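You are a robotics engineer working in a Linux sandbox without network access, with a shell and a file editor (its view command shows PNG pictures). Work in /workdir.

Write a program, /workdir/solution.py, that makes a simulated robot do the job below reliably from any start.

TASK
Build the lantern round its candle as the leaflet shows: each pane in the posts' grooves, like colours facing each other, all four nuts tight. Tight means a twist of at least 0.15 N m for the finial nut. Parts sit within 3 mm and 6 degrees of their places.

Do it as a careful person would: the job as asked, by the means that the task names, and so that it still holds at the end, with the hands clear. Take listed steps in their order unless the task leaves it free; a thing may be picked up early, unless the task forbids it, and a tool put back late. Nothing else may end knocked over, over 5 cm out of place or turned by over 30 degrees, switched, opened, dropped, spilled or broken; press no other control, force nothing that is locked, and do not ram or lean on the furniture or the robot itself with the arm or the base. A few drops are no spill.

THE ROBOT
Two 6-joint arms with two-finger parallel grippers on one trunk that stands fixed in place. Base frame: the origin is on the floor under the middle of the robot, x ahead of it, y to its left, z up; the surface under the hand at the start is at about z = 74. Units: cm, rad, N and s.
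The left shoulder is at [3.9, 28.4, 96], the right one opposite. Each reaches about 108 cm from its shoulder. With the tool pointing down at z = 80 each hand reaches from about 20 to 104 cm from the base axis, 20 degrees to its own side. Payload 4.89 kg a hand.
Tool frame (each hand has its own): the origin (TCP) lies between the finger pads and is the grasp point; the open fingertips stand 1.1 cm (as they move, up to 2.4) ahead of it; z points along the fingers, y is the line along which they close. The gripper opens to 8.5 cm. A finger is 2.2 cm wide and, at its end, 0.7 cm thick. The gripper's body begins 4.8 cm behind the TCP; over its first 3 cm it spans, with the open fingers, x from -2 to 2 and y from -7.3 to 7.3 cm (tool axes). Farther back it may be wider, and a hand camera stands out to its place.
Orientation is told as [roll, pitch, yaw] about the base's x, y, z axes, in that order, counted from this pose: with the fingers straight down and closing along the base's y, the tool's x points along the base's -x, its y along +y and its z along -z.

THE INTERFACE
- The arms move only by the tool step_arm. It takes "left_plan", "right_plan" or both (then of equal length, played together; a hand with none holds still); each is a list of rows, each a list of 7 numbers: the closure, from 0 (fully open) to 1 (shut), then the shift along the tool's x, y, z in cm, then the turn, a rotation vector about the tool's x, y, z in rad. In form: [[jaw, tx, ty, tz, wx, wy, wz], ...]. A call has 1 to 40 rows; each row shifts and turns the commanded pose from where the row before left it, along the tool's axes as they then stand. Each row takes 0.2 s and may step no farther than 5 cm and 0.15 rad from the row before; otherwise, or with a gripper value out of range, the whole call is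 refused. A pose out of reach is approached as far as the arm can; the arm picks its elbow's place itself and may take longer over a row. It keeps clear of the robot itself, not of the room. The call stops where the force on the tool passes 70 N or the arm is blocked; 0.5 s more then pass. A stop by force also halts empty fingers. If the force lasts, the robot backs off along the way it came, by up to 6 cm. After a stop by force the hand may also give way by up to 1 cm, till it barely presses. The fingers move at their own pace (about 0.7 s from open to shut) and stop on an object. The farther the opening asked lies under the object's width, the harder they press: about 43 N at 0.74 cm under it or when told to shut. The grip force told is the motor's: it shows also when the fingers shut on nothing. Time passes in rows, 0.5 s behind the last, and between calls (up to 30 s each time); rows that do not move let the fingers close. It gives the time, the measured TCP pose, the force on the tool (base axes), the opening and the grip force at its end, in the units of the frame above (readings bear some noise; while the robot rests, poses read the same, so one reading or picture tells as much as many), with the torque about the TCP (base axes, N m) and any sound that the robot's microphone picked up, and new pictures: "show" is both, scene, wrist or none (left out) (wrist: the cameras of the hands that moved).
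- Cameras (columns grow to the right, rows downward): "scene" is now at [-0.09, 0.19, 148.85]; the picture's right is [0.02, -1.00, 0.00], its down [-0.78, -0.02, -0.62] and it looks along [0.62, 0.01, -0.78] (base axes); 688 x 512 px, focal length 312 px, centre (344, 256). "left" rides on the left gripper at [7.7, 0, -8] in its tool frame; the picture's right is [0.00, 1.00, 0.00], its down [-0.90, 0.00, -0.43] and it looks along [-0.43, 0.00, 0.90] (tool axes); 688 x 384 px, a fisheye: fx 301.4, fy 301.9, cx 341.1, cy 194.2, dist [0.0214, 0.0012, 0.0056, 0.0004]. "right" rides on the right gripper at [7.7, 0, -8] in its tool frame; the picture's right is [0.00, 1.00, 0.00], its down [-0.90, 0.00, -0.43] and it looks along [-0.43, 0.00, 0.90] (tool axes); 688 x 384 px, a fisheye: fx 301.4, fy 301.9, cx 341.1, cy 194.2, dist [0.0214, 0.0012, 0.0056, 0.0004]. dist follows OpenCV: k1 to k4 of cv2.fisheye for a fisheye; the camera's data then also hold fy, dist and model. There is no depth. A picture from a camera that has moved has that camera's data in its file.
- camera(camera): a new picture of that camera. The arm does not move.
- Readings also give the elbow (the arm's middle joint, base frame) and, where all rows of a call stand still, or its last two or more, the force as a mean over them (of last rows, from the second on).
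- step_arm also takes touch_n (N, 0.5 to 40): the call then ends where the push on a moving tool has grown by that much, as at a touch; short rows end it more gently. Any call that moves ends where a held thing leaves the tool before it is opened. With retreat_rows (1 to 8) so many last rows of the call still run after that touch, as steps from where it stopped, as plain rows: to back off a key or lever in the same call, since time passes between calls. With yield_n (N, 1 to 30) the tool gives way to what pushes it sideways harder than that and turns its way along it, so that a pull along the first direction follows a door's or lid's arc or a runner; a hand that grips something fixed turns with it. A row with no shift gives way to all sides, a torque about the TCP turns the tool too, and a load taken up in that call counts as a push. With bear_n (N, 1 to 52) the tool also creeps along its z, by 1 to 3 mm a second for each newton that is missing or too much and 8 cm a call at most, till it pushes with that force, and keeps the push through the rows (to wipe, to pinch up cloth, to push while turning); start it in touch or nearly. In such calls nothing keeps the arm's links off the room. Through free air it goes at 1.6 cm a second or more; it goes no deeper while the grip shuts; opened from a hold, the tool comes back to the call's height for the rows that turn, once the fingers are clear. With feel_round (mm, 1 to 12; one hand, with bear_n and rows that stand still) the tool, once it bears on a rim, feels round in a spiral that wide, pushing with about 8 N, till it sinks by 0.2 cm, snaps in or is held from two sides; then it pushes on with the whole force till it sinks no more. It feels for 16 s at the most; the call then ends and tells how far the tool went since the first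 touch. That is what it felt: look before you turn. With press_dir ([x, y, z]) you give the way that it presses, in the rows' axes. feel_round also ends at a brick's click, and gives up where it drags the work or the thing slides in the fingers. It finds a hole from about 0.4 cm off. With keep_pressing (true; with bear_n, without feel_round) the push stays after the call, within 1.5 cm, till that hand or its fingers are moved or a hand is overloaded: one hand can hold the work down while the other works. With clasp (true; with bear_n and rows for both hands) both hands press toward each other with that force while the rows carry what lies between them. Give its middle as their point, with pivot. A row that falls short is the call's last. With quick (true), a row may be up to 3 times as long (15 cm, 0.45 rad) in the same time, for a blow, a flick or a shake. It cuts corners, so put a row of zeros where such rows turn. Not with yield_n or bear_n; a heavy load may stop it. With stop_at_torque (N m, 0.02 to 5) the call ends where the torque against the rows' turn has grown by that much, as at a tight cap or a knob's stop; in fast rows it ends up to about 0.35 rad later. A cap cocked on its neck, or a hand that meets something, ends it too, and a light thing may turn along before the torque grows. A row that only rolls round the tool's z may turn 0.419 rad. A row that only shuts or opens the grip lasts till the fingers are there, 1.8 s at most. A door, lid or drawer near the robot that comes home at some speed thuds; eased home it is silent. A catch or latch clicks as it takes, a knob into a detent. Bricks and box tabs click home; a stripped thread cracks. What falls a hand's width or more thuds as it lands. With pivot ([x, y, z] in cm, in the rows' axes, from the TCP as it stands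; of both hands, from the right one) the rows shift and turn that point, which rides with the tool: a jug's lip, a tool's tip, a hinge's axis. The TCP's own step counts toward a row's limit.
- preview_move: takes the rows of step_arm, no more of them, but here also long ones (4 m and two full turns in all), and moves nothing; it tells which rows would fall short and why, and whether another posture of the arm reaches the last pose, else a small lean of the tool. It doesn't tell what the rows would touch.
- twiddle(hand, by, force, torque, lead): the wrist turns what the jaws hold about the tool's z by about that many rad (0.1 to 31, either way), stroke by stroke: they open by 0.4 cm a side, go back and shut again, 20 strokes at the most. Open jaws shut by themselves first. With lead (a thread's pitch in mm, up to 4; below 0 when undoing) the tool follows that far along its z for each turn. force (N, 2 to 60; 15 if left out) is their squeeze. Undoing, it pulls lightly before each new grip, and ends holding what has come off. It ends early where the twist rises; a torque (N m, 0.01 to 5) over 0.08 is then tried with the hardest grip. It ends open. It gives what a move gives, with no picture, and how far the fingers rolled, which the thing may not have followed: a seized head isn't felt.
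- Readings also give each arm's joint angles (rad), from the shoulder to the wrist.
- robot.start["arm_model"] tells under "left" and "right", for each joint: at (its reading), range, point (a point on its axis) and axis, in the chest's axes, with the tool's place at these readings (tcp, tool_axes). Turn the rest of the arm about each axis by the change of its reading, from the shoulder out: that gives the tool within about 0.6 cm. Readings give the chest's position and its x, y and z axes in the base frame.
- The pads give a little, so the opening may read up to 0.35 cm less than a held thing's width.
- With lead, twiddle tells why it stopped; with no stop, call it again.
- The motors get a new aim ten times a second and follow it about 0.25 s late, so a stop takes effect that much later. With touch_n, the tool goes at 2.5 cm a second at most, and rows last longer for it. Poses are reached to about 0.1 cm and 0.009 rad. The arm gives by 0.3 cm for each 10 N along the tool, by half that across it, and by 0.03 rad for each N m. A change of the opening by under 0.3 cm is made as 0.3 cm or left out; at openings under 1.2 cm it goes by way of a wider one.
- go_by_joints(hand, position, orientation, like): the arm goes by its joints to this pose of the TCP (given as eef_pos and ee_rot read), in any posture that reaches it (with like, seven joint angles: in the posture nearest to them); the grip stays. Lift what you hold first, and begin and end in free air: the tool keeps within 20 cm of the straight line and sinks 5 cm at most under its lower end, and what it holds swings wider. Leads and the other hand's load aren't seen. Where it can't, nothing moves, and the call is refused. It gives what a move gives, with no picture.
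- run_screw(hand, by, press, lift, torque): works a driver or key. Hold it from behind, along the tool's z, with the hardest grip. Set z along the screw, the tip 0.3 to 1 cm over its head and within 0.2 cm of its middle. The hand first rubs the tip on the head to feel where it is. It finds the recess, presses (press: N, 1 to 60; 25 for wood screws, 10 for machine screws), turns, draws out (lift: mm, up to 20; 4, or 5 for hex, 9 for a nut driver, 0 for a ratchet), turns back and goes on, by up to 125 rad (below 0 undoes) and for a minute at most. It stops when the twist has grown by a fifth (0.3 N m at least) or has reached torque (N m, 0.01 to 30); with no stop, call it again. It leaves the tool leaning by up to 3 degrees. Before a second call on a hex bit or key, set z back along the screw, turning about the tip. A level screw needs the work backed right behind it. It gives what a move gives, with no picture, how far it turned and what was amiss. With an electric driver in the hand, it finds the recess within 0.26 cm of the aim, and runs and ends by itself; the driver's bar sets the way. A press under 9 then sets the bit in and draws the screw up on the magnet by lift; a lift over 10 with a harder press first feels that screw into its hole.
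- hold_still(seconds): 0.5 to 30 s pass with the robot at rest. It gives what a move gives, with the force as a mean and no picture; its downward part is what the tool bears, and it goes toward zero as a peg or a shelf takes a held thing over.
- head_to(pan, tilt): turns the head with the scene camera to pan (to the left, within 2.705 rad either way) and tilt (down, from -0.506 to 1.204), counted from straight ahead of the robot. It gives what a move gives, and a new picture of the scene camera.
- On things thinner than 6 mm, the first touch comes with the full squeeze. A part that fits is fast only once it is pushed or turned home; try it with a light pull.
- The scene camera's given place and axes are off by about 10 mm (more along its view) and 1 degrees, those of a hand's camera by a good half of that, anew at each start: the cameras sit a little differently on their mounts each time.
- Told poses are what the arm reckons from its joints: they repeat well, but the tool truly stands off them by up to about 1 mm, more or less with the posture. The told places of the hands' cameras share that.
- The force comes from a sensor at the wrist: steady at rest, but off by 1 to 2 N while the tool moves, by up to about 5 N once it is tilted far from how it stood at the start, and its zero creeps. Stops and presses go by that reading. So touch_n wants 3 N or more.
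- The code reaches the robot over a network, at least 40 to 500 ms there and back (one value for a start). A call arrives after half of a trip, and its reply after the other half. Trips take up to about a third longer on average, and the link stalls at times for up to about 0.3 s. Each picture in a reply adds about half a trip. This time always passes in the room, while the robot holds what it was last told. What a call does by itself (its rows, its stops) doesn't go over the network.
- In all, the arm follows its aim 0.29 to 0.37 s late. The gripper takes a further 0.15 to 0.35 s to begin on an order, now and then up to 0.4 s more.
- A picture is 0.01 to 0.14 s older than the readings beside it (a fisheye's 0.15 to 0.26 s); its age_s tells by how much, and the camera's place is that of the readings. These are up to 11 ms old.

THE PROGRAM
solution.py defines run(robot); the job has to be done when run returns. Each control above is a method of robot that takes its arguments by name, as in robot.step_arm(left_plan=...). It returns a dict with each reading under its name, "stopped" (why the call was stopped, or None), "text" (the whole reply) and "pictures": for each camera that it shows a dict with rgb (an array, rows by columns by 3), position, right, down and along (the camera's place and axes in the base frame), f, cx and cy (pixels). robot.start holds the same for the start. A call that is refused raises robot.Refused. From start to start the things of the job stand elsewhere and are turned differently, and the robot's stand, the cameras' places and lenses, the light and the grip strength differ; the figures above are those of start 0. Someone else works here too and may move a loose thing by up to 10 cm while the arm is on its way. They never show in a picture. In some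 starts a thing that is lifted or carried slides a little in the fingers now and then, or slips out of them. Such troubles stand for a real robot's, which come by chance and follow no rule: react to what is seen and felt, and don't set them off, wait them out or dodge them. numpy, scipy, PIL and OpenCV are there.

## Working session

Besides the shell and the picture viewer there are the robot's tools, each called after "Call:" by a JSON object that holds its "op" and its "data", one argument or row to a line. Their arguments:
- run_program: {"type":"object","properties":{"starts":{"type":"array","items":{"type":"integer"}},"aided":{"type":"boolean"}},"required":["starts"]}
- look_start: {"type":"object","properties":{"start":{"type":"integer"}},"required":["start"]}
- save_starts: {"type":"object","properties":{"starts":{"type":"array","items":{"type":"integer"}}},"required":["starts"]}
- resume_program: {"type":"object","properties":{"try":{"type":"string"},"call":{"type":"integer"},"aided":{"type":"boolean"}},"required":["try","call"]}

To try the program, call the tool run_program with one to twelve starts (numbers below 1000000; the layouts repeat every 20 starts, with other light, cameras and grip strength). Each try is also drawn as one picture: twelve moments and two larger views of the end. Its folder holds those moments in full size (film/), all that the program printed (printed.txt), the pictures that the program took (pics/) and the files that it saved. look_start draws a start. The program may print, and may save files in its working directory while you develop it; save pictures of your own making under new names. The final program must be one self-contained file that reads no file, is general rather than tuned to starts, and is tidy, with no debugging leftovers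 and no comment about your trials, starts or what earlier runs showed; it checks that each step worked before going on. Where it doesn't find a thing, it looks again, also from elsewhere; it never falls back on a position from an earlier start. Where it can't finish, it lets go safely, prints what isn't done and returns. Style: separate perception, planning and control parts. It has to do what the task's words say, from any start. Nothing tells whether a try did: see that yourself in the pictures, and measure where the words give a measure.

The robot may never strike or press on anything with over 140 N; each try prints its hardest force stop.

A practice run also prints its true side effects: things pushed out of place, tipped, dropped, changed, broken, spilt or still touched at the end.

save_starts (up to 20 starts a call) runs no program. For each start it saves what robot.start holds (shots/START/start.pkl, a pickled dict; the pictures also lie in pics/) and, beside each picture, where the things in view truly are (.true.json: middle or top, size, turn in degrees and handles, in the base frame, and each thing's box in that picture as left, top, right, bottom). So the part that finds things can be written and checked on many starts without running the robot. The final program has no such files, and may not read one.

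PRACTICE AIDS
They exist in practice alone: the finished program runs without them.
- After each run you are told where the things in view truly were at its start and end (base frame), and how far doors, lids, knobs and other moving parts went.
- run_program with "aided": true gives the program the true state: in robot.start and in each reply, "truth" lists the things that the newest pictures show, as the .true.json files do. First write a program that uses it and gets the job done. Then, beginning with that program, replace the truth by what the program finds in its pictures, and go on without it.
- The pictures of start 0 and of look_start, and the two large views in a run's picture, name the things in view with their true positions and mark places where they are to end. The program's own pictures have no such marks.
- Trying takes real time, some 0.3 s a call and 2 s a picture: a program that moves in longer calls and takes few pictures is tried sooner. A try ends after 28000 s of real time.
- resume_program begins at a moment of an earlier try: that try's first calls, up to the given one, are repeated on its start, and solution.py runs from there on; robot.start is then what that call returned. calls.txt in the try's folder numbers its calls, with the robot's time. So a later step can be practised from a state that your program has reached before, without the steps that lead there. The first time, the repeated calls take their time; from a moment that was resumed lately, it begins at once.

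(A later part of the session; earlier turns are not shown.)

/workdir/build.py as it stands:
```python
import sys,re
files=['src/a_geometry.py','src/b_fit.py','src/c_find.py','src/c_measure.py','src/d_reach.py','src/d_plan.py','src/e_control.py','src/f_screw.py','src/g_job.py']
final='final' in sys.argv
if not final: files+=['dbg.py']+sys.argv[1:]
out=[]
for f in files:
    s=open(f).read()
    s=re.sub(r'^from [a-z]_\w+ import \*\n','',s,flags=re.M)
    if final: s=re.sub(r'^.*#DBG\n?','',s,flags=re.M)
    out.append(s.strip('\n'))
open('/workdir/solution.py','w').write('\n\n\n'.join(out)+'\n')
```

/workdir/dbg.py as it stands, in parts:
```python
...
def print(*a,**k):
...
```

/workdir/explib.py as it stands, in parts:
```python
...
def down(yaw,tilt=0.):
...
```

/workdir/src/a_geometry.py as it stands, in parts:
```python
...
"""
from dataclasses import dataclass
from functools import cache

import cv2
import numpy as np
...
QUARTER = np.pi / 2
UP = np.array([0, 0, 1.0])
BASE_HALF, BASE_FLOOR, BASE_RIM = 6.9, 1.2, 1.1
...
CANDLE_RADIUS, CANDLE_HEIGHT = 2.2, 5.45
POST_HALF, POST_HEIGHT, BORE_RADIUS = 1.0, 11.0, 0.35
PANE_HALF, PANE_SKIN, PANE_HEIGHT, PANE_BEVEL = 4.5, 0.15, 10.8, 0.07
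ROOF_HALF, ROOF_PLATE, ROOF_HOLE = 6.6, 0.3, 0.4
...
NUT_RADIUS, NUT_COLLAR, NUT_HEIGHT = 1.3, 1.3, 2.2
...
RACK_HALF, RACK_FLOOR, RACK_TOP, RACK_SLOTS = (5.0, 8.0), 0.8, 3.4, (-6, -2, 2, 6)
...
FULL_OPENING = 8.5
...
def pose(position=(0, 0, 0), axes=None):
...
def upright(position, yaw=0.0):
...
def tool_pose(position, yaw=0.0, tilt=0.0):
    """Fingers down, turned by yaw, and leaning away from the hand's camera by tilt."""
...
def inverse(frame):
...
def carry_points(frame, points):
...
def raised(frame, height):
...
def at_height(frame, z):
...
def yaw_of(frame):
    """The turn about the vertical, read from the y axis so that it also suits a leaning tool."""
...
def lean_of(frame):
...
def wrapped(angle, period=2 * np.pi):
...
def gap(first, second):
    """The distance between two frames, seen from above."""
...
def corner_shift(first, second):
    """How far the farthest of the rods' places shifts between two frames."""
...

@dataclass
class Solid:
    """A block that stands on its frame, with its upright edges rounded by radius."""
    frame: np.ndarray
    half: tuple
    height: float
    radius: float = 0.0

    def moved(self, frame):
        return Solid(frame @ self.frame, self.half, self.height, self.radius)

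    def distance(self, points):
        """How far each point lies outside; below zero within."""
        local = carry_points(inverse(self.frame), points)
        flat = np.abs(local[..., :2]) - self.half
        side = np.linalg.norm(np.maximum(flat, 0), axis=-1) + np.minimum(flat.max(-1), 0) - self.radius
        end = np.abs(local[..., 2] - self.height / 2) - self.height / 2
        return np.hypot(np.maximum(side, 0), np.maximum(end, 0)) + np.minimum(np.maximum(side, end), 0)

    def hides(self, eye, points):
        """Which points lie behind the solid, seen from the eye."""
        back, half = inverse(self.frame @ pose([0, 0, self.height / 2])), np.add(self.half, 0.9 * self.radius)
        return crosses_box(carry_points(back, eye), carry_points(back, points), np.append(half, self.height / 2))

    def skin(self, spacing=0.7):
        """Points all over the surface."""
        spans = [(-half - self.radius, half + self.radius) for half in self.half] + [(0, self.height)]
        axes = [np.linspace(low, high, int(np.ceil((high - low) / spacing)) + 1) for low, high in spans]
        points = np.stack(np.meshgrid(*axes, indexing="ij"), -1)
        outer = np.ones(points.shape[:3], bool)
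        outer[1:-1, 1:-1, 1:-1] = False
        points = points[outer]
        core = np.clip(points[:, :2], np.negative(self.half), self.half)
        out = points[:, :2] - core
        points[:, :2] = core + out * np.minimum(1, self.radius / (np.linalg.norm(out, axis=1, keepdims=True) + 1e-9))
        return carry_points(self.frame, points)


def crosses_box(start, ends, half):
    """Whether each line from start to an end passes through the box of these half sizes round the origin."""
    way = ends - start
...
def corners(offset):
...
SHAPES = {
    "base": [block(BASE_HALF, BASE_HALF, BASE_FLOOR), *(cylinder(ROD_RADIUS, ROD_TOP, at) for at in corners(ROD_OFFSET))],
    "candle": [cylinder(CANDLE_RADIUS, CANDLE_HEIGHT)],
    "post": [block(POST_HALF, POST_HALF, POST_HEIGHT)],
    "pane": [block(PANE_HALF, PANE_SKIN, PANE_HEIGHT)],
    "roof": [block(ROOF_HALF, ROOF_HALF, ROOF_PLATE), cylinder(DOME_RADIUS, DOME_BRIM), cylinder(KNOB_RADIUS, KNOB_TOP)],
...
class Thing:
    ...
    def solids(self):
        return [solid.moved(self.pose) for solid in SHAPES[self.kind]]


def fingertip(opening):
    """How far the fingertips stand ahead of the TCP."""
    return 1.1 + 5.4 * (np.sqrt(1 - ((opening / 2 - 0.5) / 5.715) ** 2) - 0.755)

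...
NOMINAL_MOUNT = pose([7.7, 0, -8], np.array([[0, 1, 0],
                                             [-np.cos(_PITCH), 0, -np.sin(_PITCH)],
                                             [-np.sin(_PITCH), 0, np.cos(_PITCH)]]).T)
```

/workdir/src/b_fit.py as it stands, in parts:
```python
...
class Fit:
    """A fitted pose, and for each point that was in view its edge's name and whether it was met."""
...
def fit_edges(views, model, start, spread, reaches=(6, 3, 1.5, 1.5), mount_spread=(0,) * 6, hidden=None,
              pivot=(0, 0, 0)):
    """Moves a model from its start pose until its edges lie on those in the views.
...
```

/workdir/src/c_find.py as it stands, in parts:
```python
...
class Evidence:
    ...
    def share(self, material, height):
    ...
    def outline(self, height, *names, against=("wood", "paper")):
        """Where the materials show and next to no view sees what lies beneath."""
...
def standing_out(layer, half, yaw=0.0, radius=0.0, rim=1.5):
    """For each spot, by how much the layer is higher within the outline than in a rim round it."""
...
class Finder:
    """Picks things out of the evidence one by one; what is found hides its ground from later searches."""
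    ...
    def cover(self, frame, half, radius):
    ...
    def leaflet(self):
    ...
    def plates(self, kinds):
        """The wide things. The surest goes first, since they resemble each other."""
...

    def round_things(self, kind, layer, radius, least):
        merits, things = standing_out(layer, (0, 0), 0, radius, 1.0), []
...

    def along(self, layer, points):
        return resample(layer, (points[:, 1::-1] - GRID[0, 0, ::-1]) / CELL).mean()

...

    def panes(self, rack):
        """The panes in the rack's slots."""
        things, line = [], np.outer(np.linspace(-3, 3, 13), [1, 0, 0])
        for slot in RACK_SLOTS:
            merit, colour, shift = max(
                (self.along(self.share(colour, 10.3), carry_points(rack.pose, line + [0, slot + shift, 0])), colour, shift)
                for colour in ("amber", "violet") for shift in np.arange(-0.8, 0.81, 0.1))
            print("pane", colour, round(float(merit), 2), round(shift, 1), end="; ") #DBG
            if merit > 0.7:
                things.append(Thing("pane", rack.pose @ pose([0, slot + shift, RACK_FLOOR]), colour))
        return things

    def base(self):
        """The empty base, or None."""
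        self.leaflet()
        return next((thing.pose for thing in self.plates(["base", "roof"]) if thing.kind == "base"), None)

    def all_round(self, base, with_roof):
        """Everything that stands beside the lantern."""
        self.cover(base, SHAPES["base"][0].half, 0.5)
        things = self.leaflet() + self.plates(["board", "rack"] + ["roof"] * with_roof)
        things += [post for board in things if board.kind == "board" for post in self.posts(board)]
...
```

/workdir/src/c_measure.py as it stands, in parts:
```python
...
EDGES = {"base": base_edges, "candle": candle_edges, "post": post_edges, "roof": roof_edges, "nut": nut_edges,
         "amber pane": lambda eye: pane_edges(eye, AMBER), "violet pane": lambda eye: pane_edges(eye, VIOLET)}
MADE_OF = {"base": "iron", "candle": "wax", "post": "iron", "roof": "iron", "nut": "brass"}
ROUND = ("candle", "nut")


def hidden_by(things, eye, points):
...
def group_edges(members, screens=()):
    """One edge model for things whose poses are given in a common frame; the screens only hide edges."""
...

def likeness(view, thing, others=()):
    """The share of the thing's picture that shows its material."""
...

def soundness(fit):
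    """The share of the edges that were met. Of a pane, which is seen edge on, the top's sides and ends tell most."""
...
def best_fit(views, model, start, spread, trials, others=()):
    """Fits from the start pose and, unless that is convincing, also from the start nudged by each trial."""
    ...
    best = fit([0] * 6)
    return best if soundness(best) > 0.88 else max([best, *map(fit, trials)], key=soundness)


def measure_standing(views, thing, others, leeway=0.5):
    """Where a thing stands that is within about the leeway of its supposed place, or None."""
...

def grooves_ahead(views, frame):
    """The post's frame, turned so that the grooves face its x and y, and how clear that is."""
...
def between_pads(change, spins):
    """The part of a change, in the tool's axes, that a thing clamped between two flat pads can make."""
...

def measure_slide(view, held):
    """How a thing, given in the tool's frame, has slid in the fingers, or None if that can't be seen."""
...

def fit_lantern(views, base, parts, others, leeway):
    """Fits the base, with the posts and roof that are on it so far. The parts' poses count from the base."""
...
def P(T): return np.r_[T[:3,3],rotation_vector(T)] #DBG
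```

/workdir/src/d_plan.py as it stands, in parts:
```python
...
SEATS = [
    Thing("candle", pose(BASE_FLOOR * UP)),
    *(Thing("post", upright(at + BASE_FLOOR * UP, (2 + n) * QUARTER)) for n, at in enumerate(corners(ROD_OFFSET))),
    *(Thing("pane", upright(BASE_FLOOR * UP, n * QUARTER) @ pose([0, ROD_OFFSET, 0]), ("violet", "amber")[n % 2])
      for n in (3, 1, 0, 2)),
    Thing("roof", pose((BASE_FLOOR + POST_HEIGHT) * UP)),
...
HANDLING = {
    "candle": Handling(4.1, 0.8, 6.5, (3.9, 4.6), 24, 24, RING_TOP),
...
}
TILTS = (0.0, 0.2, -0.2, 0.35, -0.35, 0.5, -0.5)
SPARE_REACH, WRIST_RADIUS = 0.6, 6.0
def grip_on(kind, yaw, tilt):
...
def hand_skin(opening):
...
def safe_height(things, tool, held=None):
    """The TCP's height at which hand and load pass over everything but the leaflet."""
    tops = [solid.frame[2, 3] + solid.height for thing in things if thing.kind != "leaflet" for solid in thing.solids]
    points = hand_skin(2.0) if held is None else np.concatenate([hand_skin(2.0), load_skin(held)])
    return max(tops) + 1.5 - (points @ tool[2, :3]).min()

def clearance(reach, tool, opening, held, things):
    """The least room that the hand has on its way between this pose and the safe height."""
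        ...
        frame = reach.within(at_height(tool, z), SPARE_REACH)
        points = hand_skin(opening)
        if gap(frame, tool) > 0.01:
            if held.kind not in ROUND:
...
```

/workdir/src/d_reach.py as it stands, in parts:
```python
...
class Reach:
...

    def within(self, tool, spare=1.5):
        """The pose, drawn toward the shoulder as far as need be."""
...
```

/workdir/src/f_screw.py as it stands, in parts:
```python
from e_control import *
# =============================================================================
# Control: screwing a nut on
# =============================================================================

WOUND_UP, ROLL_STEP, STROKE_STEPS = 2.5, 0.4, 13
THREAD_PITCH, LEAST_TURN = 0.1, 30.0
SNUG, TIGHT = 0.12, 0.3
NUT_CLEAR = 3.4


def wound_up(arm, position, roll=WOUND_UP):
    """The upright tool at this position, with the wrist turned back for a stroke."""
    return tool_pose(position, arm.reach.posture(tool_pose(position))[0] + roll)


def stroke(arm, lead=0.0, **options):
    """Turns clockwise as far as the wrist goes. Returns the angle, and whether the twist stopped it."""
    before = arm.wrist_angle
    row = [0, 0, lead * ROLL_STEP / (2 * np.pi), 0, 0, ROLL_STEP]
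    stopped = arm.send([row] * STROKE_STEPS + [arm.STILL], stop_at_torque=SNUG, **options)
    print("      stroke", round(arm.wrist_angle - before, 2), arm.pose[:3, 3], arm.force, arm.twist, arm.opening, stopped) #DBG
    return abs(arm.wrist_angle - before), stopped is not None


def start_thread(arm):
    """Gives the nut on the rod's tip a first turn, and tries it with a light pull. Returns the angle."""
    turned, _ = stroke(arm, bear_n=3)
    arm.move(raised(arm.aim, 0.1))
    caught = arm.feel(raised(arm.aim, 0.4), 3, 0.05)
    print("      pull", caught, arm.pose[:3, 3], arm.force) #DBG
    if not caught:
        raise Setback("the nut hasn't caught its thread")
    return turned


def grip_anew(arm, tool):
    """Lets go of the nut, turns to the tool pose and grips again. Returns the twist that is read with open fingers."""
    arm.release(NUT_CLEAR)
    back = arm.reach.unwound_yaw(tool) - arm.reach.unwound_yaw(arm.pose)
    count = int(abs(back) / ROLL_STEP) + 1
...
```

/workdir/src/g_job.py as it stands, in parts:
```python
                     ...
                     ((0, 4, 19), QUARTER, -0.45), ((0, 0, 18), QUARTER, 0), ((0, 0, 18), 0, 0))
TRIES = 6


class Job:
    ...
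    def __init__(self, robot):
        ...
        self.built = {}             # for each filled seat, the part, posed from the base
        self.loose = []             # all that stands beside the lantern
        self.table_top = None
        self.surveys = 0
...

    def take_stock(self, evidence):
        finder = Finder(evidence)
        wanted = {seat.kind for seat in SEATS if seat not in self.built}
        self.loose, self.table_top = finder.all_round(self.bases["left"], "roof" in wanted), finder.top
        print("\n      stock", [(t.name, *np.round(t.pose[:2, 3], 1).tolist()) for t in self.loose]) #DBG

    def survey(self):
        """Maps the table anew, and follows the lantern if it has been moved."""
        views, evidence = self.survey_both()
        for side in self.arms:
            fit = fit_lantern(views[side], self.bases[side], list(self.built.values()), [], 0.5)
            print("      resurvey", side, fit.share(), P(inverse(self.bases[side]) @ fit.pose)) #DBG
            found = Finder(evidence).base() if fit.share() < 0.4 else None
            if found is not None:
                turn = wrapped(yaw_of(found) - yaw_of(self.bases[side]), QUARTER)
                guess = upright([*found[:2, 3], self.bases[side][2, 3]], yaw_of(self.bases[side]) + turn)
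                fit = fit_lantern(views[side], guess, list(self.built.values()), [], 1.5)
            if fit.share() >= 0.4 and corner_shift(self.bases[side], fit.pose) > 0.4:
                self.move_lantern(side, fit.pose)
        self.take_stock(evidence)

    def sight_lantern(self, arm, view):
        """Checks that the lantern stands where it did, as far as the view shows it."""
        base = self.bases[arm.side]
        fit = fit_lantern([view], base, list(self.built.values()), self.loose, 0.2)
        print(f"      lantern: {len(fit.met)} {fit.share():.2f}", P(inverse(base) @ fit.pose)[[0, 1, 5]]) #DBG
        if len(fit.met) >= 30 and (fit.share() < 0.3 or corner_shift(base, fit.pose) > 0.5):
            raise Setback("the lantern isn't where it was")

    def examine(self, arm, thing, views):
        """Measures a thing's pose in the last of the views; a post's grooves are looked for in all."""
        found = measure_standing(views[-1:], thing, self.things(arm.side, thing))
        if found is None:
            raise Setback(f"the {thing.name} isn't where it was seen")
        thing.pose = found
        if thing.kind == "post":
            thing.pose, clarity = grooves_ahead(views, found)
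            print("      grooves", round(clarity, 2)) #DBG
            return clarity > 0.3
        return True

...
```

View /workdir/v/a.png

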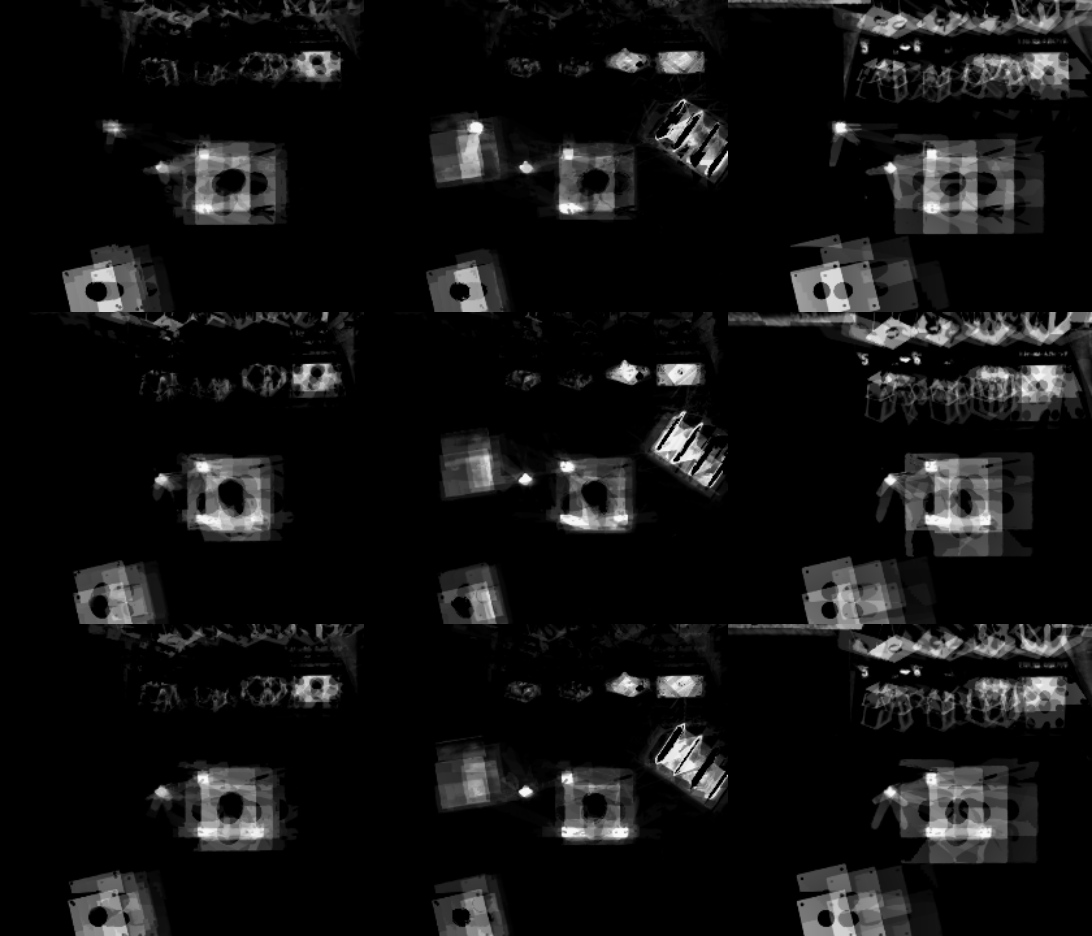

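```bash
cd /workdir && mkdir -p old && cp -r src old/src_a && python3 - <<'E'
def sub(f,a,b):
    s=open(f).read(); assert s.count(a)==1,(f,a,s.count(a)); open(f,'w').write(s.replace(a,b))
def between(f,a,b,new):
    s=open(f).read(); i=s.index(a); j=s.index(b,i) if b else len(s); open(f,'w').write(s[:i]+new+s[j:])

# ---------------- measuring
f='src/c_measure.py'
between(f,'def likeness(','def soundness(','')
sub(f,'MADE_OF = {"base": "iron", "candle": "wax", "post": "iron", "roof": "iron", "nut": "brass"}\n','')
sub(f,'ROUND = ("candle", "nut")\n','ROUND = ("candle", "nut")\nSOUND = 0.7\n')
sub(f,'> 0.88 else','> 0.92 else')
between(f,'def measure_standing(','def grooves_ahead(','''def measure_standing(view, thing, others, leeway=0.5):
    """Where a thing stands that is within about the leeway of its supposed place, or None."""
    spread = (leeway, leeway, 0, 0, 0, 0 if thing.kind in ROUND else 0.16 * leeway)
    trials = [(*at, 0, 0, 0) for at in corners(0.7 * leeway)]
    if thing.kind == "post":
        trials += [(0, 0, 0, 0, 0, turn * leeway) for turn in (-1.2, -0.6, 0.6, 1.2)]
    fit = best_fit([view], EDGES[thing.name], thing.pose, spread, trials, others)
    print(f"      standing {thing.name}: {soundness(fit):.2f}", P(inverse(thing.pose) @ fit.pose)[[0, 1, 5]]) #DBG
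    return fit.pose if soundness(fit) > SOUND else None


''')
between(f,'def measure_slide(','def fit_lantern(','''def sits_steady(view, held):
    """Whether a thing, given in the tool's frame, still sits so in the fingers."""
    model = group_edges([held])
    if held.kind in ROUND:                          # their outlines tell a shift across the view, and little else
        fit = fit_edges([view], model, view.tool, (0.3, 0.05, 0, 0, 0, 0), (8, 4, 2, 1.5))
        print(f"      held {held.name}: {soundness(fit):.2f}", P(inverse(view.tool) @ fit.pose)[:2]) #DBG
        return abs(carry_points(inverse(view.tool), fit.pose[:3, 3])[0]) < 0.17
    fit = fit_edges([view], model, view.tool, (0.03, 0.05, 0.03, 0.005, 0.003, 0.005), (3, 2, 1.5))
    print(f"      held {held.name}: {soundness(fit):.2f}", P(inverse(view.tool) @ fit.pose)) #DBG
    return soundness(fit) > 0.8


def measure_slide(view, held):
    """How a thing, given in the tool's frame, has slid in the fingers, or None if that can't be seen."""
    if held.kind in ROUND:
        return None
    spins = held.kind == "roof"
    pitch, spin = (0.03, 0.15) if spins else (0.1, 0.005)
    trials = [(x, 0, 0, 0, 1.2 * turn * pitch, 1.2 * turn * spin) for x in (-0.3, 0, 0.3) for turn in (-1, 0, 1) if x or turn]
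    fit = best_fit([view], group_edges([held]), view.tool, (0.3, 0.05, 0.2, 0.005, pitch, spin), trials)
    print(f"      SLID {held.name}: {soundness(fit):.2f}", P(inverse(view.tool) @ fit.pose)) #DBG
    return between_pads(inverse(view.tool) @ fit.pose, spins) if soundness(fit) > SOUND else None


''')

# ---------------- finding
f='src/c_find.py'
between(f,'    def round_things(','    def along(','''    def small_things(self, kind, count, layer, half, radius):
        """Up to so many things of this outline."""
        yaws = np.arange(6) * QUARTER / 6 if half else (0.0,)
        merits = {yaw: standing_out(layer, (half, half), yaw, radius, 1.0) for yaw in yaws}
        things = []
        for _ in range(count):
            merit, frame = self.best(merits.get, yaws)
            print(kind, round(merit, 2), end="; ") #DBG
            if merit < 0.45:
                break
            things.append(Thing(kind, frame))
            self.cover(frame, (0, 0), 2 * (half + radius))
        return things

''')
between(f,'    def panes(','    def base(','''    def panes(self, rack):
        """The panes in the rack's slots."""
        things, line = [], np.outer(np.linspace(-3, 3, 13), [1, 0, 0])

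        def merit(colour, offsets):
            return self.along(self.share(colour, PANE_HEIGHT - 0.3), carry_points(rack.pose, offsets))

        for slot in RACK_SLOTS:
            best, colour, y = max((merit(colour, line + [0, y, 0]), colour, y)
                                  for colour in ("amber", "violet") for y in slot + np.arange(-0.8, 0.81, 0.1))
            print("pane", colour, round(float(best), 2), round(y - slot, 1), end="; ") #DBG
            if best > 0.7:
                ends = np.outer(np.linspace(-0.8, 0, 5), [1, 0, 0]) + [PANE_HALF, 0, 0]
                x = max(np.arange(-2, 2.01, 0.1), key=lambda x: sum(
                    merit(colour, side * ends + [x, y, 0]) - merit(colour, side * (ends + [1, 0, 0]) + [x, y, 0])
                    for side in (-1, 1)))
                print(round(x, 1), end="; ") #DBG
                things.append(Thing("pane", rack.pose @ pose([x, y, RACK_FLOOR]), colour))
        return things

''')
between(f,'    def all_round(',None,'''    def all_round(self, base, wanted):
        """Everything that stands beside the lantern; wanted tells how many of each kind there should be."""
        self.cover(base, SHAPES["base"][0].half, 0.5)
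        things = self.leaflet() + self.plates(["board", "rack"] + ["roof"] * wanted["roof"])
        posts = [post for board in things if board.kind == "board" for post in self.posts(board)]
        column = np.min([self.outline(height, "iron", "timber") for height in (2, 5, 8, 10.5)], 0)
        things += posts + self.small_things("post", wanted["post"] - len(posts), column, POST_HALF - 0.1, 0)
        things += [pane for rack in things if rack.kind == "rack" for pane in self.panes(rack)]
        things += self.small_things("candle", wanted["candle"], self.share("wax", CANDLE_HEIGHT), 0, CANDLE_RADIUS - 0.1)
        return things + self.small_things("nut", wanted["nut"], self.outline(NUT_COLLAR, "brass"), 0, NUT_RADIUS - 0.1)
''')
sub('src/a_geometry.py','from dataclasses','from collections import Counter\nfrom dataclasses')

# ---------------- planning
f='src/d_plan.py'
between(f,'@dataclass\nclass Transfer',None,'''@dataclass
class Transfer:
    """Which hand takes which thing by which grip to which seat; place is the seat's pose in the turn chosen."""
    side: str
    thing: Thing
    grip: np.ndarray
    seat: Thing
    place: np.ndarray


def ways_to_pick(hands, thing, tilt, others):
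    """For each grip that one of the hands, {side: (reach, tool pose)}, can take on the thing: side, grip and cost."""
    handling = HANDLING[thing.kind]
    for side, (reach, now) in hands.items():
        for grip in (grip_on(thing.kind, 2 * np.pi * n / handling.grips, tilt) for n in range(handling.grips)):
            pick = thing.pose @ grip
            room = clearance(reach, pick, Thing(thing.kind, inverse(grip)), others)
            if room >= 0.4:
                yield side, grip, (0.04 * abs(pick[1, 3] - reach.shoulder[1]) - min(room, 2.5) - 0.3 * min(reach.slack(pick), 3)
                                   + 0.15 * abs(reach.unwound_yaw(pick) - reach.unwound_yaw(now)))


def plan_transfer(hands, thing, seats, base, things, tilts=TILTS):
    """The best way to bring the thing to one of the seats, with the least tilt and then in their order, or None."""
    turns, others = HANDLING[thing.kind].turns, [other for other in things if other is not thing]
    for tilt in tilts:
        picks = list(ways_to_pick(hands, thing, tilt, others))
        for seat in seats:
            options, rooms = [], {}
            for (side, grip, cost), turn in product(picks, range(turns)):
                place = seat.pose @ upright([0, 0, 0], 2 * np.pi * turn / turns)
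                reach, tool = hands[side][0], base @ place @ grip
                key = side, round(yaw_of(tool) / 0.1)
                if key not in rooms:
                    rooms[key] = clearance(reach, tool, Thing(thing.kind, inverse(grip)), others)
                if rooms[key] > 0.1:
                    effort = (0.1 * abs(reach.unwound_yaw(tool) - reach.unwound_yaw(thing.pose @ grip))
                              + 0.05 * gap(tool @ NOMINAL_MOUNT, base) - min(rooms[key], 1.5))
                    options.append((cost + effort, Transfer(side, thing, grip, seat, place)))
            if options:
                return min(options, key=lambda option: option[0])[1]
    return None


def plan_assembly(hands, thing, seats, base, things):
    """A nut can only be screwed on with the tool upright."""
    return plan_transfer(hands, thing, seats, base, things, TILTS[:1] if thing.kind == "nut" else TILTS)


def open_spots(hands, thing, base, things, table_top):
    """Seats for the thing on the table, counted from the base: in the open, and where both hands can reach."""
    spots = np.insert(table_top[::37], 2, base[2, 3] + 0.1, axis=1)
    room = np.min([solid.distance(spots) for other in things if other is not thing for solid in other.solids], 0)
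    room = np.minimum(room, np.linalg.norm(spots - base[:3, 3], axis=1) - 14)
    merit = np.minimum(room, 9) - 0.1 * np.linalg.norm(spots - thing.pose[:3, 3], axis=1)
    handy = [n for n in np.argsort(-merit) if room[n] > 4 and spots[n, 0] < base[0, 3]
             and all(reach.slack(tool_pose(spots[n] + 25 * UP)) > 3 for reach, _ in hands.values())]
    return [Thing(thing.kind, inverse(base) @ upright(spots[n] - 0.1 * UP, turn * QUARTER))
            for n in handy[:60:20] for turn in range(1 if thing.kind in ROUND else 4)]
''')
sub(f,'def clearance(reach, tool, opening, held, things):','def clearance(reach, tool, held, things):')
sub(f,'points = hand_skin(opening)\n','points = hand_skin(HANDLING[held.kind].opening)\n')
sub('src/a_geometry.py','from functools import cache\n','from functools import cache\nfrom itertools import product\n')

# ---------------- screwing
open('src/f_screw.py','w').write('''from e_control import *
# =============================================================================
# Control: screwing a nut on
# =============================================================================


class Screwing:
    """Screws one nut down its rod, stroke by stroke, and counts how far it has turned."""

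    WOUND_UP, ROLL_STEP, STROKE_STEPS = 2.5, 0.4, 13
    PITCH, LEAST_TURN = 0.1, 30.0
    SNUG, TIGHT = 0.12, 0.3
    CLEAR = 3.4

    def __init__(self, arm):
        self.arm, self.turned = arm, 0.0

    def wound_up(self, position):
        """The upright tool at this position, with the wrist turned back for a stroke."""
        return self.arm.reach.upright_tool(position, self.WOUND_UP)

    def stroke(self, lead=0.0, **options):
        """Turns clockwise as far as the wrist goes. True if the twist stopped it."""
        arm, before = self.arm, self.arm.wrist_angle
        row = [0, 0, lead * self.ROLL_STEP / (2 * np.pi), 0, 0, self.ROLL_STEP]
        stopped = arm.send([row] * self.STROKE_STEPS + [arm.STILL], stop_at_torque=self.SNUG, **options)
        print("      stroke", round(arm.wrist_angle - before, 2), arm.pose[:3, 3], arm.force, arm.twist, arm.opening, stopped) #DBG
        self.turned += abs(arm.wrist_angle - before)
        return stopped is not None

    def start(self):
        """Lowers the nut from just over the rod's tip, gives it a first turn, and tries it with a light pull."""
        arm, self.turned = self.arm, 0.0
        if not arm.feel(raised(arm.aim, -1.0), 3, 0.1):
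            raise Setback("the nut didn't meet its rod")
        print("      nut touch", arm.load_pose[:3, 3]) #DBG
        self.stroke(bear_n=3)
        arm.move(raised(arm.aim, 0.1))
        caught = arm.feel(raised(arm.aim, 0.4), 3, 0.05)
        print("      pull", caught, arm.pose[:3, 3], arm.force) #DBG
        if not caught:
            raise Setback("the nut hasn't caught its thread")

    def grip_anew(self, tool):
        """Lets go of the nut, turns to the tool pose and grips again. Returns the twist read with open fingers."""
        arm = self.arm
        arm.release(self.CLEAR)
        back = arm.reach.unwound_yaw(tool) - arm.reach.unwound_yaw(arm.pose)
        count = int(abs(back) / self.ROLL_STEP) + 1
        arm.send([[0, 0, 0, 0, 0, -back / count]] * count + [arm.STILL])
        arm.move(tool)
        idle = arm.twist
        arm.grip(0)
        if arm.opening < HANDLING["nut"].width[0]:
            raise Setback("the nut isn't on its rod")
        return idle

    def tighten(self, position):
        """Turns on in small steps. True once the nut holds against the full twist."""
        arm = self.arm
        idle = self.grip_anew(arm.reach.upright_tool(position, 1.5))
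        for _ in range(30):
            arm.send([[0, 0, 0, 0, 0, 0.03]] * 2 + [arm.STILL] * 2)
            print("      tighten", round(arm.twist - idle, 2), end="") #DBG
            if abs(arm.twist - idle) >= self.TIGHT:
                return True
        return False

    def finish(self, position):
        """Runs the nut down, with the TCP at the position, tightens it and lets go."""
        for _ in range(14):
            self.grip_anew(self.wound_up(position))
            if self.stroke(self.PITCH) and self.turned > self.LEAST_TURN and self.tighten(position):
                print("\\n      turned", self.turned) #DBG
                self.arm.release(self.CLEAR)
                return
        raise Setback("the nut doesn't come tight")
''')
sub('src/d_reach.py','''    def within(self''','''    def upright_tool(self, position, roll):
        """The tool pointing down at this position, with the last joint at this angle."""
        return tool_pose(position, self.posture(tool_pose(position))[0] + roll)

    def within(self''')

# ---------------- job
f='src/g_job.py'
sub(f,'''        self.loose = []             # all that stands beside the lantern
''','''        self.tight = []             # the seats of the nuts that are tight
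        self.loose = []             # all that stands beside the lantern
        self.screwing = None
        self.jostled = False        # whether the lantern may have been pushed since it was last located
''')
between(f,'    def take_stock(',None,'''    def take_stock(self, evidence):
        finder = Finder(evidence)
        self.loose = finder.all_round(self.bases["left"], Counter(seat.kind for seat in SEATS if seat not in self.built))
        self.table_top = finder.top
        print("\\n      stock", [(t.name, *np.round(t.pose[:2, 3], 1).tolist()) for t in self.loose]) #DBG

    def survey(self):
        """Maps the table anew, and follows the lantern if it has been moved."""
        views, evidence = self.survey_both()
        base, parts, views = self.bases["left"], list(self.built.values()), views["left"] + views["right"]
        fit = fit_lantern(views, base, parts, [], 0.5)
        print("      resurvey", fit.share(), P(inverse(base) @ fit.pose)) #DBG
        found = Finder(evidence).base(any(part.kind == "roof" for part in parts)) if fit.share() < 0.55 else None
        if found is not None:
            guess = upright([*found[:2, 3], base[2, 3]], yaw_of(base) + wrapped(yaw_of(found) - yaw_of(base), QUARTER))
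            fit = max(fit, fit_lantern(views, guess, parts, [], 1.5), key=Fit.share)
        if fit.share() >= 0.55 and corner_shift(base, fit.pose) > 0.25:
            self.move_lantern("left", fit.pose)
            self.jostled = True
        self.take_stock(evidence)

    def locate_lantern(self, arm):
        """Measures the lantern's place from three sides."""
        base = self.bases[arm.side]
        spot = [*base[:2, 3], self.safe_height(arm, tool_pose(base[:3, 3])) + 1]
        views = [self.view_from(arm, arm.reach.upright_tool(spot, roll)) for roll in (-2.1, 0, 2.1)]
        fit = fit_lantern(views, base, list(self.built.values()), self.loose, 0.4)
        print(f"      located {arm.side}: {len(fit.met)} {fit.share():.2f}", P(inverse(base) @ fit.pose)[[0, 1, 5]], self.jostled) #DBG
        if not self.jostled: return #DBG
        if fit.share() < 0.55:
            raise Setback("the lantern isn't where it was")
        self.move_lantern(arm.side, fit.pose)
        self.jostled = False

    def sight_lantern(self, arm, view):
        """Checks that the lantern stands where it did, as far as the view shows it."""
        base = self.bases[arm.side]
        fit = fit_lantern([view], base, list(self.built.values()), self.loose, 0.2)
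        print(f"      lantern: {len(fit.met)} {fit.share():.2f}", P(inverse(base) @ fit.pose)[[0, 1, 5]]) #DBG
        if len(fit.met) >= 30 and (fit.share() < 0.35 or corner_shift(base, fit.pose) > 0.5):
            self.jostled = True
            raise Setback("the lantern isn't where it was")

    def remeasure(self, arm, thing, view):
        found = measure_standing(view, thing, self.things(arm.side, thing))
        if found is None:
            raise Setback(f"the {thing.name} isn't where it was seen")
        thing.pose = found

    def look_over(self, transfer):
        """Checks from the safe height that the part is there, and how it stands; a post's grooves till they are plain."""
        arm, thing = self.arms[transfer.side], transfer.thing
        pick, views = thing.pose @ transfer.grip, []
        arm.grip(HANDLING[thing.kind].opening)
        above = arm.reach.within(at_height(pick, self.safe_height(arm, pick) + 1))
        for tool in (above, *(arm.reach.upright_tool(above[:3, 3], roll) @ pose([-4, 0, -2]) for roll in (QUARTER, -QUARTER))):
            views.append(self.view_from(arm, tool))
            self.remeasure(arm, thing, views[-1])
            if thing.kind != "post":
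                return
            thing.pose, clarity = grooves_ahead(views, thing.pose)
            print("      grooves", round(clarity, 2)) #DBG
            if clarity > 0.25:
                return

    def confirm(self, arm, part):
        """Looks at a part that was just put down. Returns its pose, or None where it can't be made out."""
        above = at_height(tool_pose(part.pose[:3, 3], yaw_of(arm.aim)), self.safe_height(arm, arm.aim) + 2)
        for tool in (above, above @ pose([-4, 3, -2]), above @ pose([-4, -3, -2])):
            found = measure_standing(self.view_from(arm, tool), part, self.things(arm.side), 0.25)
            if found is not None:
                return found
        return None

    # ---- choosing

    def open_seats(self, name):
        return [seat for seat in SEATS if seat.name == name and seat not in self.built]

    def plan_to_seat(self, thing):
        return plan_assembly(self.hands(), thing, self.open_seats(thing.name), self.bases["left"], self.things())

    def plan_aside(self, thing):
        if thing.kind not in STANDS_ALONE:
            return None
        seats = open_spots(self.hands(), thing, self.bases["left"], self.things(), self.table_top)
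        return plan_transfer(self.hands(), thing, seats, self.bases["left"], self.things())

    def choose(self, parts):
        """A transfer of one of the parts to a seat, or else to a spot from which it can get there."""
        for plan in (self.plan_to_seat, self.plan_aside):
            transfer = next(filter(None, map(plan, parts)), None)
            if transfer:
                return transfer
        raise Setback(f"no hand can get at the {parts[0].name}")

    # ---- picking up

    def pick_up(self, transfer):
        arm, thing, handling = self.arms[transfer.side], transfer.thing, HANDLING[transfer.thing.kind]
        above = thing.top + 3.5
        arm.grip(handling.opening)
        self.go(arm, at_height(thing.pose @ transfer.grip, above + 1.5))
        self.remeasure(arm, thing, arm.look())
        pick = thing.pose @ transfer.grip
        arm.move(at_height(pick, above))
        if arm.feel(pick):
            raise Setback(f"something is in the way of the {thing.name}")
        arm.grip(0)
        if not handling.width[0] <= arm.opening <= handling.width[1]:
            raise Setback(f"the fingers didn't close on the {thing.name}")
        landing = between_pads(inverse(arm.pose) @ pick, thing.kind == "roof")
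        arm.held = Thing(thing.kind, landing @ inverse(transfer.grip), thing.colour)
        self.loose.remove(thing)
        arm.move(arm.reach.within(raised(arm.aim, 3.2), SPARE_REACH), stride=0.8)

    # ---- putting down

    def line_up(self, arm, goal, entry):
        """Brings the load's foot just over the entry above the goal, allowing for any slide in the fingers."""
        def tool(height):
            return at_height(goal, self.bases[arm.side][2, 3] + entry + height) @ inverse(arm.held.pose)

        for _ in range(4):
            self.go(arm, arm.reach.within(tool(1.5), SPARE_REACH))
            view = arm.look()
            if sits_steady(view, arm.held):
                break
            slide, before = measure_slide(view, arm.held), tool(0)
            if slide is None:
                raise Setback(f"the {arm.held.name} has slid in the fingers")
            arm.held.pose = slide @ arm.held.pose
            if corner_shift(before, tool(0)) < 0.15:
                break
        if gap(goal, self.bases[arm.side]) < BASE_HALF * 1.5:
            self.sight_lantern(arm, arm.loaded(view))
        arm.follow(tool(0.3), stride=1.0)
        arm.centre_load(goal)

    def lower(self, arm, goal):
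        """Lets the load from just over its entry into its hole or grooves, and down till it stands."""
        def short():
            return arm.load_pose[2, 3] - goal[2, 3]

        at_entry = short() - 0.3
        if arm.feel(raised(arm.aim, -min(1.5, short() + 0.4)), 4, 0.15) and short() > 0.35:
            print("      caught at", short(), arm.force) #DBG
            self.jostled = True
            arm.feel_round(3)
            print("      felt round", short(), P(inverse(goal) @ arm.load_pose), arm.force) #DBG
            if short() > max(at_entry - 0.4, 0.35):
                raise Setback(f"the {arm.held.name} doesn't go in")
        for force in (6, 9, 12):
            if short() < 0.35:
                break
            if not arm.feel(raised(arm.aim, -max(short() - 1, 0)), force):
                arm.feel(raised(arm.aim, -short() - 0.4), force, 0.15)
            print("      lowered", force, short(), arm.force) #DBG
        if short() > 0.5:
            raise Setback(f"the {arm.held.name} doesn't go all the way down")

    def put_on(self, arm, goal):
        """Puts the load into its place in the lantern; a nut is started on its thread."""
        entry = HANDLING[arm.held.kind].entry
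        if arm.held.kind == "nut":
            self.screwing = Screwing(arm)
            turn = yaw_of(self.screwing.wound_up(goal[:3, 3]) @ arm.held.pose)
            self.line_up(arm, upright(goal[:3, 3], turn), entry)
            self.screwing.start()
        else:
            self.line_up(arm, goal, entry)
            self.lower(arm, goal)

    def set_down(self, arm, goal):
        """Stands the load on the table or in the rack, by touch."""
        tool = goal @ inverse(arm.held.pose)
        self.go(arm, arm.reach.within(raised(tool, 4), SPARE_REACH))
        if not arm.feel(raised(tool, 0.8), 6):
            arm.feel(raised(tool, -0.8), 4, 0.15)

    def put_back(self, arm, thing):
        """Returns the load to where it was taken from; a post is stood on the table instead."""
        self.rise(arm)
        goals, base = [thing.pose], self.bases[arm.side]
        if thing.kind == "post":
            spots = open_spots(self.hands(), thing, base, self.things(), self.table_top)
            goals = [base @ seat.pose for seat in spots
                     if clearance(arm.reach, base @ seat.pose @ inverse(arm.held.pose), arm.held, self.things()) > 0.4] + goals
            slide = measure_slide(arm.look(), arm.held)
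            if slide is not None:
                arm.held.pose = slide @ arm.held.pose
        self.set_down(arm, goals[0])
        arm.release(HANDLING[thing.kind].opening - 0.4)

    def rise(self, arm):
        height = max(arm.aim[2, 3], self.safe_height(arm, arm.aim))
        arm.follow(arm.reach.within(at_height(arm.aim, height), SPARE_REACH), stride=1.5)

    # ---- the whole

    def bring(self, transfer):
        """Carries out a transfer. Returns the part as it then stands."""
        arm, thing = self.arms[transfer.side], transfer.thing
        print(f"   t={arm.reading['time_s']} {transfer.side} {thing.name} from", thing.pose[:2, 3], "yaw", round(yaw_of(thing.pose @ transfer.grip), 2), "tilt", round(lean_of(transfer.grip), 2), "to", transfer.place[:3, 3]) #DBG
        if self.jostled:
            self.locate_lantern(arm)
        part = Thing(thing.kind, self.bases[arm.side] @ transfer.place, thing.colour)
        self.pick_up(transfer)
        try:
            (self.put_on if transfer.seat in SEATS else self.set_down)(arm, part.pose)
        except Setback:
            if arm.held:
                print("      putting back") #DBG
                self.put_back(arm, thing)
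            elif gap(arm.aim @ inverse(transfer.grip), part.pose) < 1:      # lost right over its place: it may be in
                arm.release(HANDLING[thing.kind].opening - 0.4)
                if self.confirm(arm, part) is not None:
                    return part
            raise
        arm.release(HANDLING[thing.kind].opening - 0.4)
        if thing.kind != "nut" or transfer.seat not in SEATS:
            found = self.confirm(arm, part)
            part.pose = part.pose if found is None else found
        return part

    def fill(self, name):
        """Puts one more part of this name into the lantern. Returns its seat."""
        parts = sorted((thing for thing in self.loose if thing.name == name), key=lambda thing: -thing.pose[0, 3])
        if not parts:
            raise Setback(f"no {name} is to be seen")
        for _ in range(3):
            transfer = self.choose(parts)
            self.look_over(transfer)
            transfer = self.choose([transfer.thing])
            part, base = self.bring(transfer), self.bases[transfer.side]
            miss = inverse(base @ transfer.place) @ part.pose
            print("      seated", P(miss)[[0, 1, 5]]) #DBG
            if transfer.seat in SEATS and gap(miss, pose()) < PLACE_TOLERANCE and abs(yaw_of(miss)) < TURN_TOLERANCE:
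                self.built[transfer.seat] = Thing(part.kind, transfer.place @ miss if name == "roof" else transfer.place, part.colour)
                if len(self.built) in (1, 5, 9, 10) and not self.jostled: self.locate_lantern(self.arms[transfer.side]) #DBG
                return transfer.seat
            self.loose.append(part)
            parts = [part]
        raise Setback(f"the {name} doesn't come to sit right")

    def fasten(self, seat):
        """Screws the nut that was last put on tight."""
        arm = self.screwing.arm
        position = (self.bases[arm.side] @ seat.pose @ grip_on("nut", 0, 0))[:3, 3]
        if np.linalg.norm(arm.aim[:3, 3] - position) > 1.5:
            arm.release(HANDLING["nut"].opening)
            self.go(arm, self.screwing.wound_up(position + 3.5 * UP))
            if arm.feel(self.screwing.wound_up(position)):
                raise Setback("something is in the way of the nut")
        self.screwing.finish(position)
        self.tight.append(seat)

    def free_the_nuts(self):
        """Moves those nuts into the open that the finished lantern would keep the hands from."""
        base, seats = self.bases["left"], self.open_seats("nut")
        finished = [Thing("base", base)] + [Thing(seat.kind, base @ seat.pose) for seat in SEATS if seat.kind != "nut"]
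        fixtures = [thing for thing in self.loose if thing.kind in ("leaflet", "board", "rack")]
        for nut in [thing for thing in self.loose if thing.kind == "nut" and gap(thing.pose, base) < 18]:
            if not plan_assembly(self.hands(), nut, seats, base, finished + fixtures):
                transfer = self.plan_aside(nut)
                if transfer:
                    self.look_over(transfer)
                    self.loose.append(self.bring(transfer))

    def free_hands(self):
        for arm in self.arms.values():
            if not arm.held and arm.jaw == 1:
                arm.grip(min(arm.opening + 1.5, FULL_OPENING))
            self.rise(arm)

    def persist(self, step, *arguments):
        """Carries out a step; after a setback it looks round afresh and tries again."""
        for attempt in range(TRIES):
            try:
                if attempt:
                    self.free_hands()
                    if self.bases:
                        self.survey()
                return step(*arguments)
            except Setback as setback:
                if attempt == TRIES - 1 or any(arm.held for arm in self.arms.values()):
                    raise
                print(f"Looking again: {setback}.")

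    def build(self):
        self.persist(self.get_bearings)
        for name in [seat.name for seat in SEATS]:
            seat = self.persist(self.fill, name)
            if name == "candle":
                self.persist(self.free_the_nuts)
            if name == "nut":
                self.persist(self.fasten, seat)

    def undone(self):
        return [seat.name for seat in SEATS if seat not in (self.tight if seat.kind == "nut" else self.built)]

    def withdraw(self):
        self.free_hands()
        for arm in self.arms.values():
            self.park(arm)


def run(robot):
    job = Job(robot)
    try:
        job.build()
        print("The lantern is built, and its four nuts are tight.")
    except (Setback, robot.Refused) as setback:
        print(f"Stopping: {setback}. Not done: {', '.join(job.undone())}.")
    try:
        job.withdraw()
    except (Setback, robot.Refused) as setback:
        print(f"The hands couldn't be drawn back: {setback}.")
''')
sub(f,'TRIES = 6\n','PLACE_TOLERANCE, TURN_TOLERANCE = 0.3, np.radians(6)\nTRIES = 5\n')
sub('src/d_plan.py','TILTS = (','STANDS_ALONE = ("candle", "post", "nut")\nTILTS = (')
sub('src/a_geometry.py','''        return [solid.moved(self.pose) for solid in SHAPES[self.kind]]
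''','''        return [solid.moved(self.pose) for solid in SHAPES[self.kind]]

    @property
    def top(self):
        return max(solid.frame[2, 3] + solid.height for solid in self.solids)
''')
sub('src/d_plan.py','''    tops = [solid.frame[2, 3] + solid.height for thing in things if thing.kind != "leaflet" for solid in thing.solids]
''','''    tops = [thing.top for thing in things if thing.kind != "leaflet"]
''')
between('src/c_find.py','    def base(','    def all_round(','''    def base(self, roofed=False):
        """Roughly where the lantern stands, or None."""
        self.leaflet()
        if roofed:
            height = BASE_FLOOR + POST_HEIGHT + ROOF_PLATE
            layer = self.outline(height, "iron", "brass")
            merit, frame = self.best(lambda yaw: standing_out(layer, SHAPES["roof"][0].half, yaw),
                                     np.arange(-QUARTER / 2, QUARTER / 2, np.radians(3)))
            return frame if merit > 0.3 else None
        return next((thing.pose for thing in self.plates(["base", "roof"]) if thing.kind == "base"), None)

''')
E
python3 build.py && python3 -c "import solution" && cat m20.py truthtab.py && ls shots | head -30
```

```text
from m7 import *
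from d_plan import *
st=pickle.load(open('shots/0/start.pkl','rb'))
hands={s:(Reach(st,s),tool_pose([45,50*g,104])) for s,g in(('left',1),('right',-1))}
top=GRID[(GRID[...,0]>38)&(GRID[...,0]<100)&(abs(GRID[...,1])<45)]
for s in (map(int,sys.argv[1:]) if sys.argv[1:] else starts()):
    T=pickle.load(open(f'v/things{s}.pkl','rb')); base=[t for t in T if t.kind=='base'][0].pose; t0=time.time(); o=[]
    for seat in SEATS:
        th=min([t for t in T if t.name==seat.name and not hasattr(t,'done')],key=lambda t:t.pose[0,3])
        p=plan_assembly(hands,th,seat,base,T); tag=''
        if not p: p=plan_stopover(hands,th,base,T,top); tag='RELAY'+(str((base@p.seat.pose)[:2,3]) if p else '')
        o.append('%s%s:%s'%(tag,th.kind,p and '%s %.0f/%.0f t%.1f c%.1f'%(p.side[0],np.degrees(yaw_of(th.pose@p.grip)),np.degrees(yaw_of(base@p.seat.pose@p.grip)),lean_of(p.grip),p.cost)))
        th.pose=base@seat.pose; th.done=1
    print(s,round(time.time()-t0),' | '.join(o))
import json,glob
def truth(s):
    T={}
    for f in glob.glob(f'/workdir/shots/{s}/pics/*.true.json'):
        for t in json.load(open(f))['things']:
            T[(t['name'],tuple(t['centre']))]=t
    by={}
    for k,t in sorted(T.items()):
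        by.setdefault(t['name'],[]).append(t)
    return by
if __name__=='__main__':
  for s in range(20):
    by=truth(s)
    f=lambda n:' '.join('(%.0f,%.0f%s)'%(t['centre'][0],t['centre'][1],'' if n in('finial nut','lantern candle') else ',%d'%t['yaw']) for t in by.get(n,[]))
    print(s,'B',f('lantern base'),'PB',f('peg board'),'RK',f('pane rack'),'RF',f('lantern roof'),'C',f('lantern candle'),'N',f('finial nut'),[k for k in by if k not in('lantern base','peg board','pane rack','lantern roof','lantern candle','finial nut','amber pane','violet pane','grooved post')], set(tuple(t['size']) for l in by.values() for t in l if t['name'] in ('lantern candle','grooved post','amber pane')))
0
1
10
11
12
13
14
15
16
17
18
19
2
3
4
5
6
7
8
9
```

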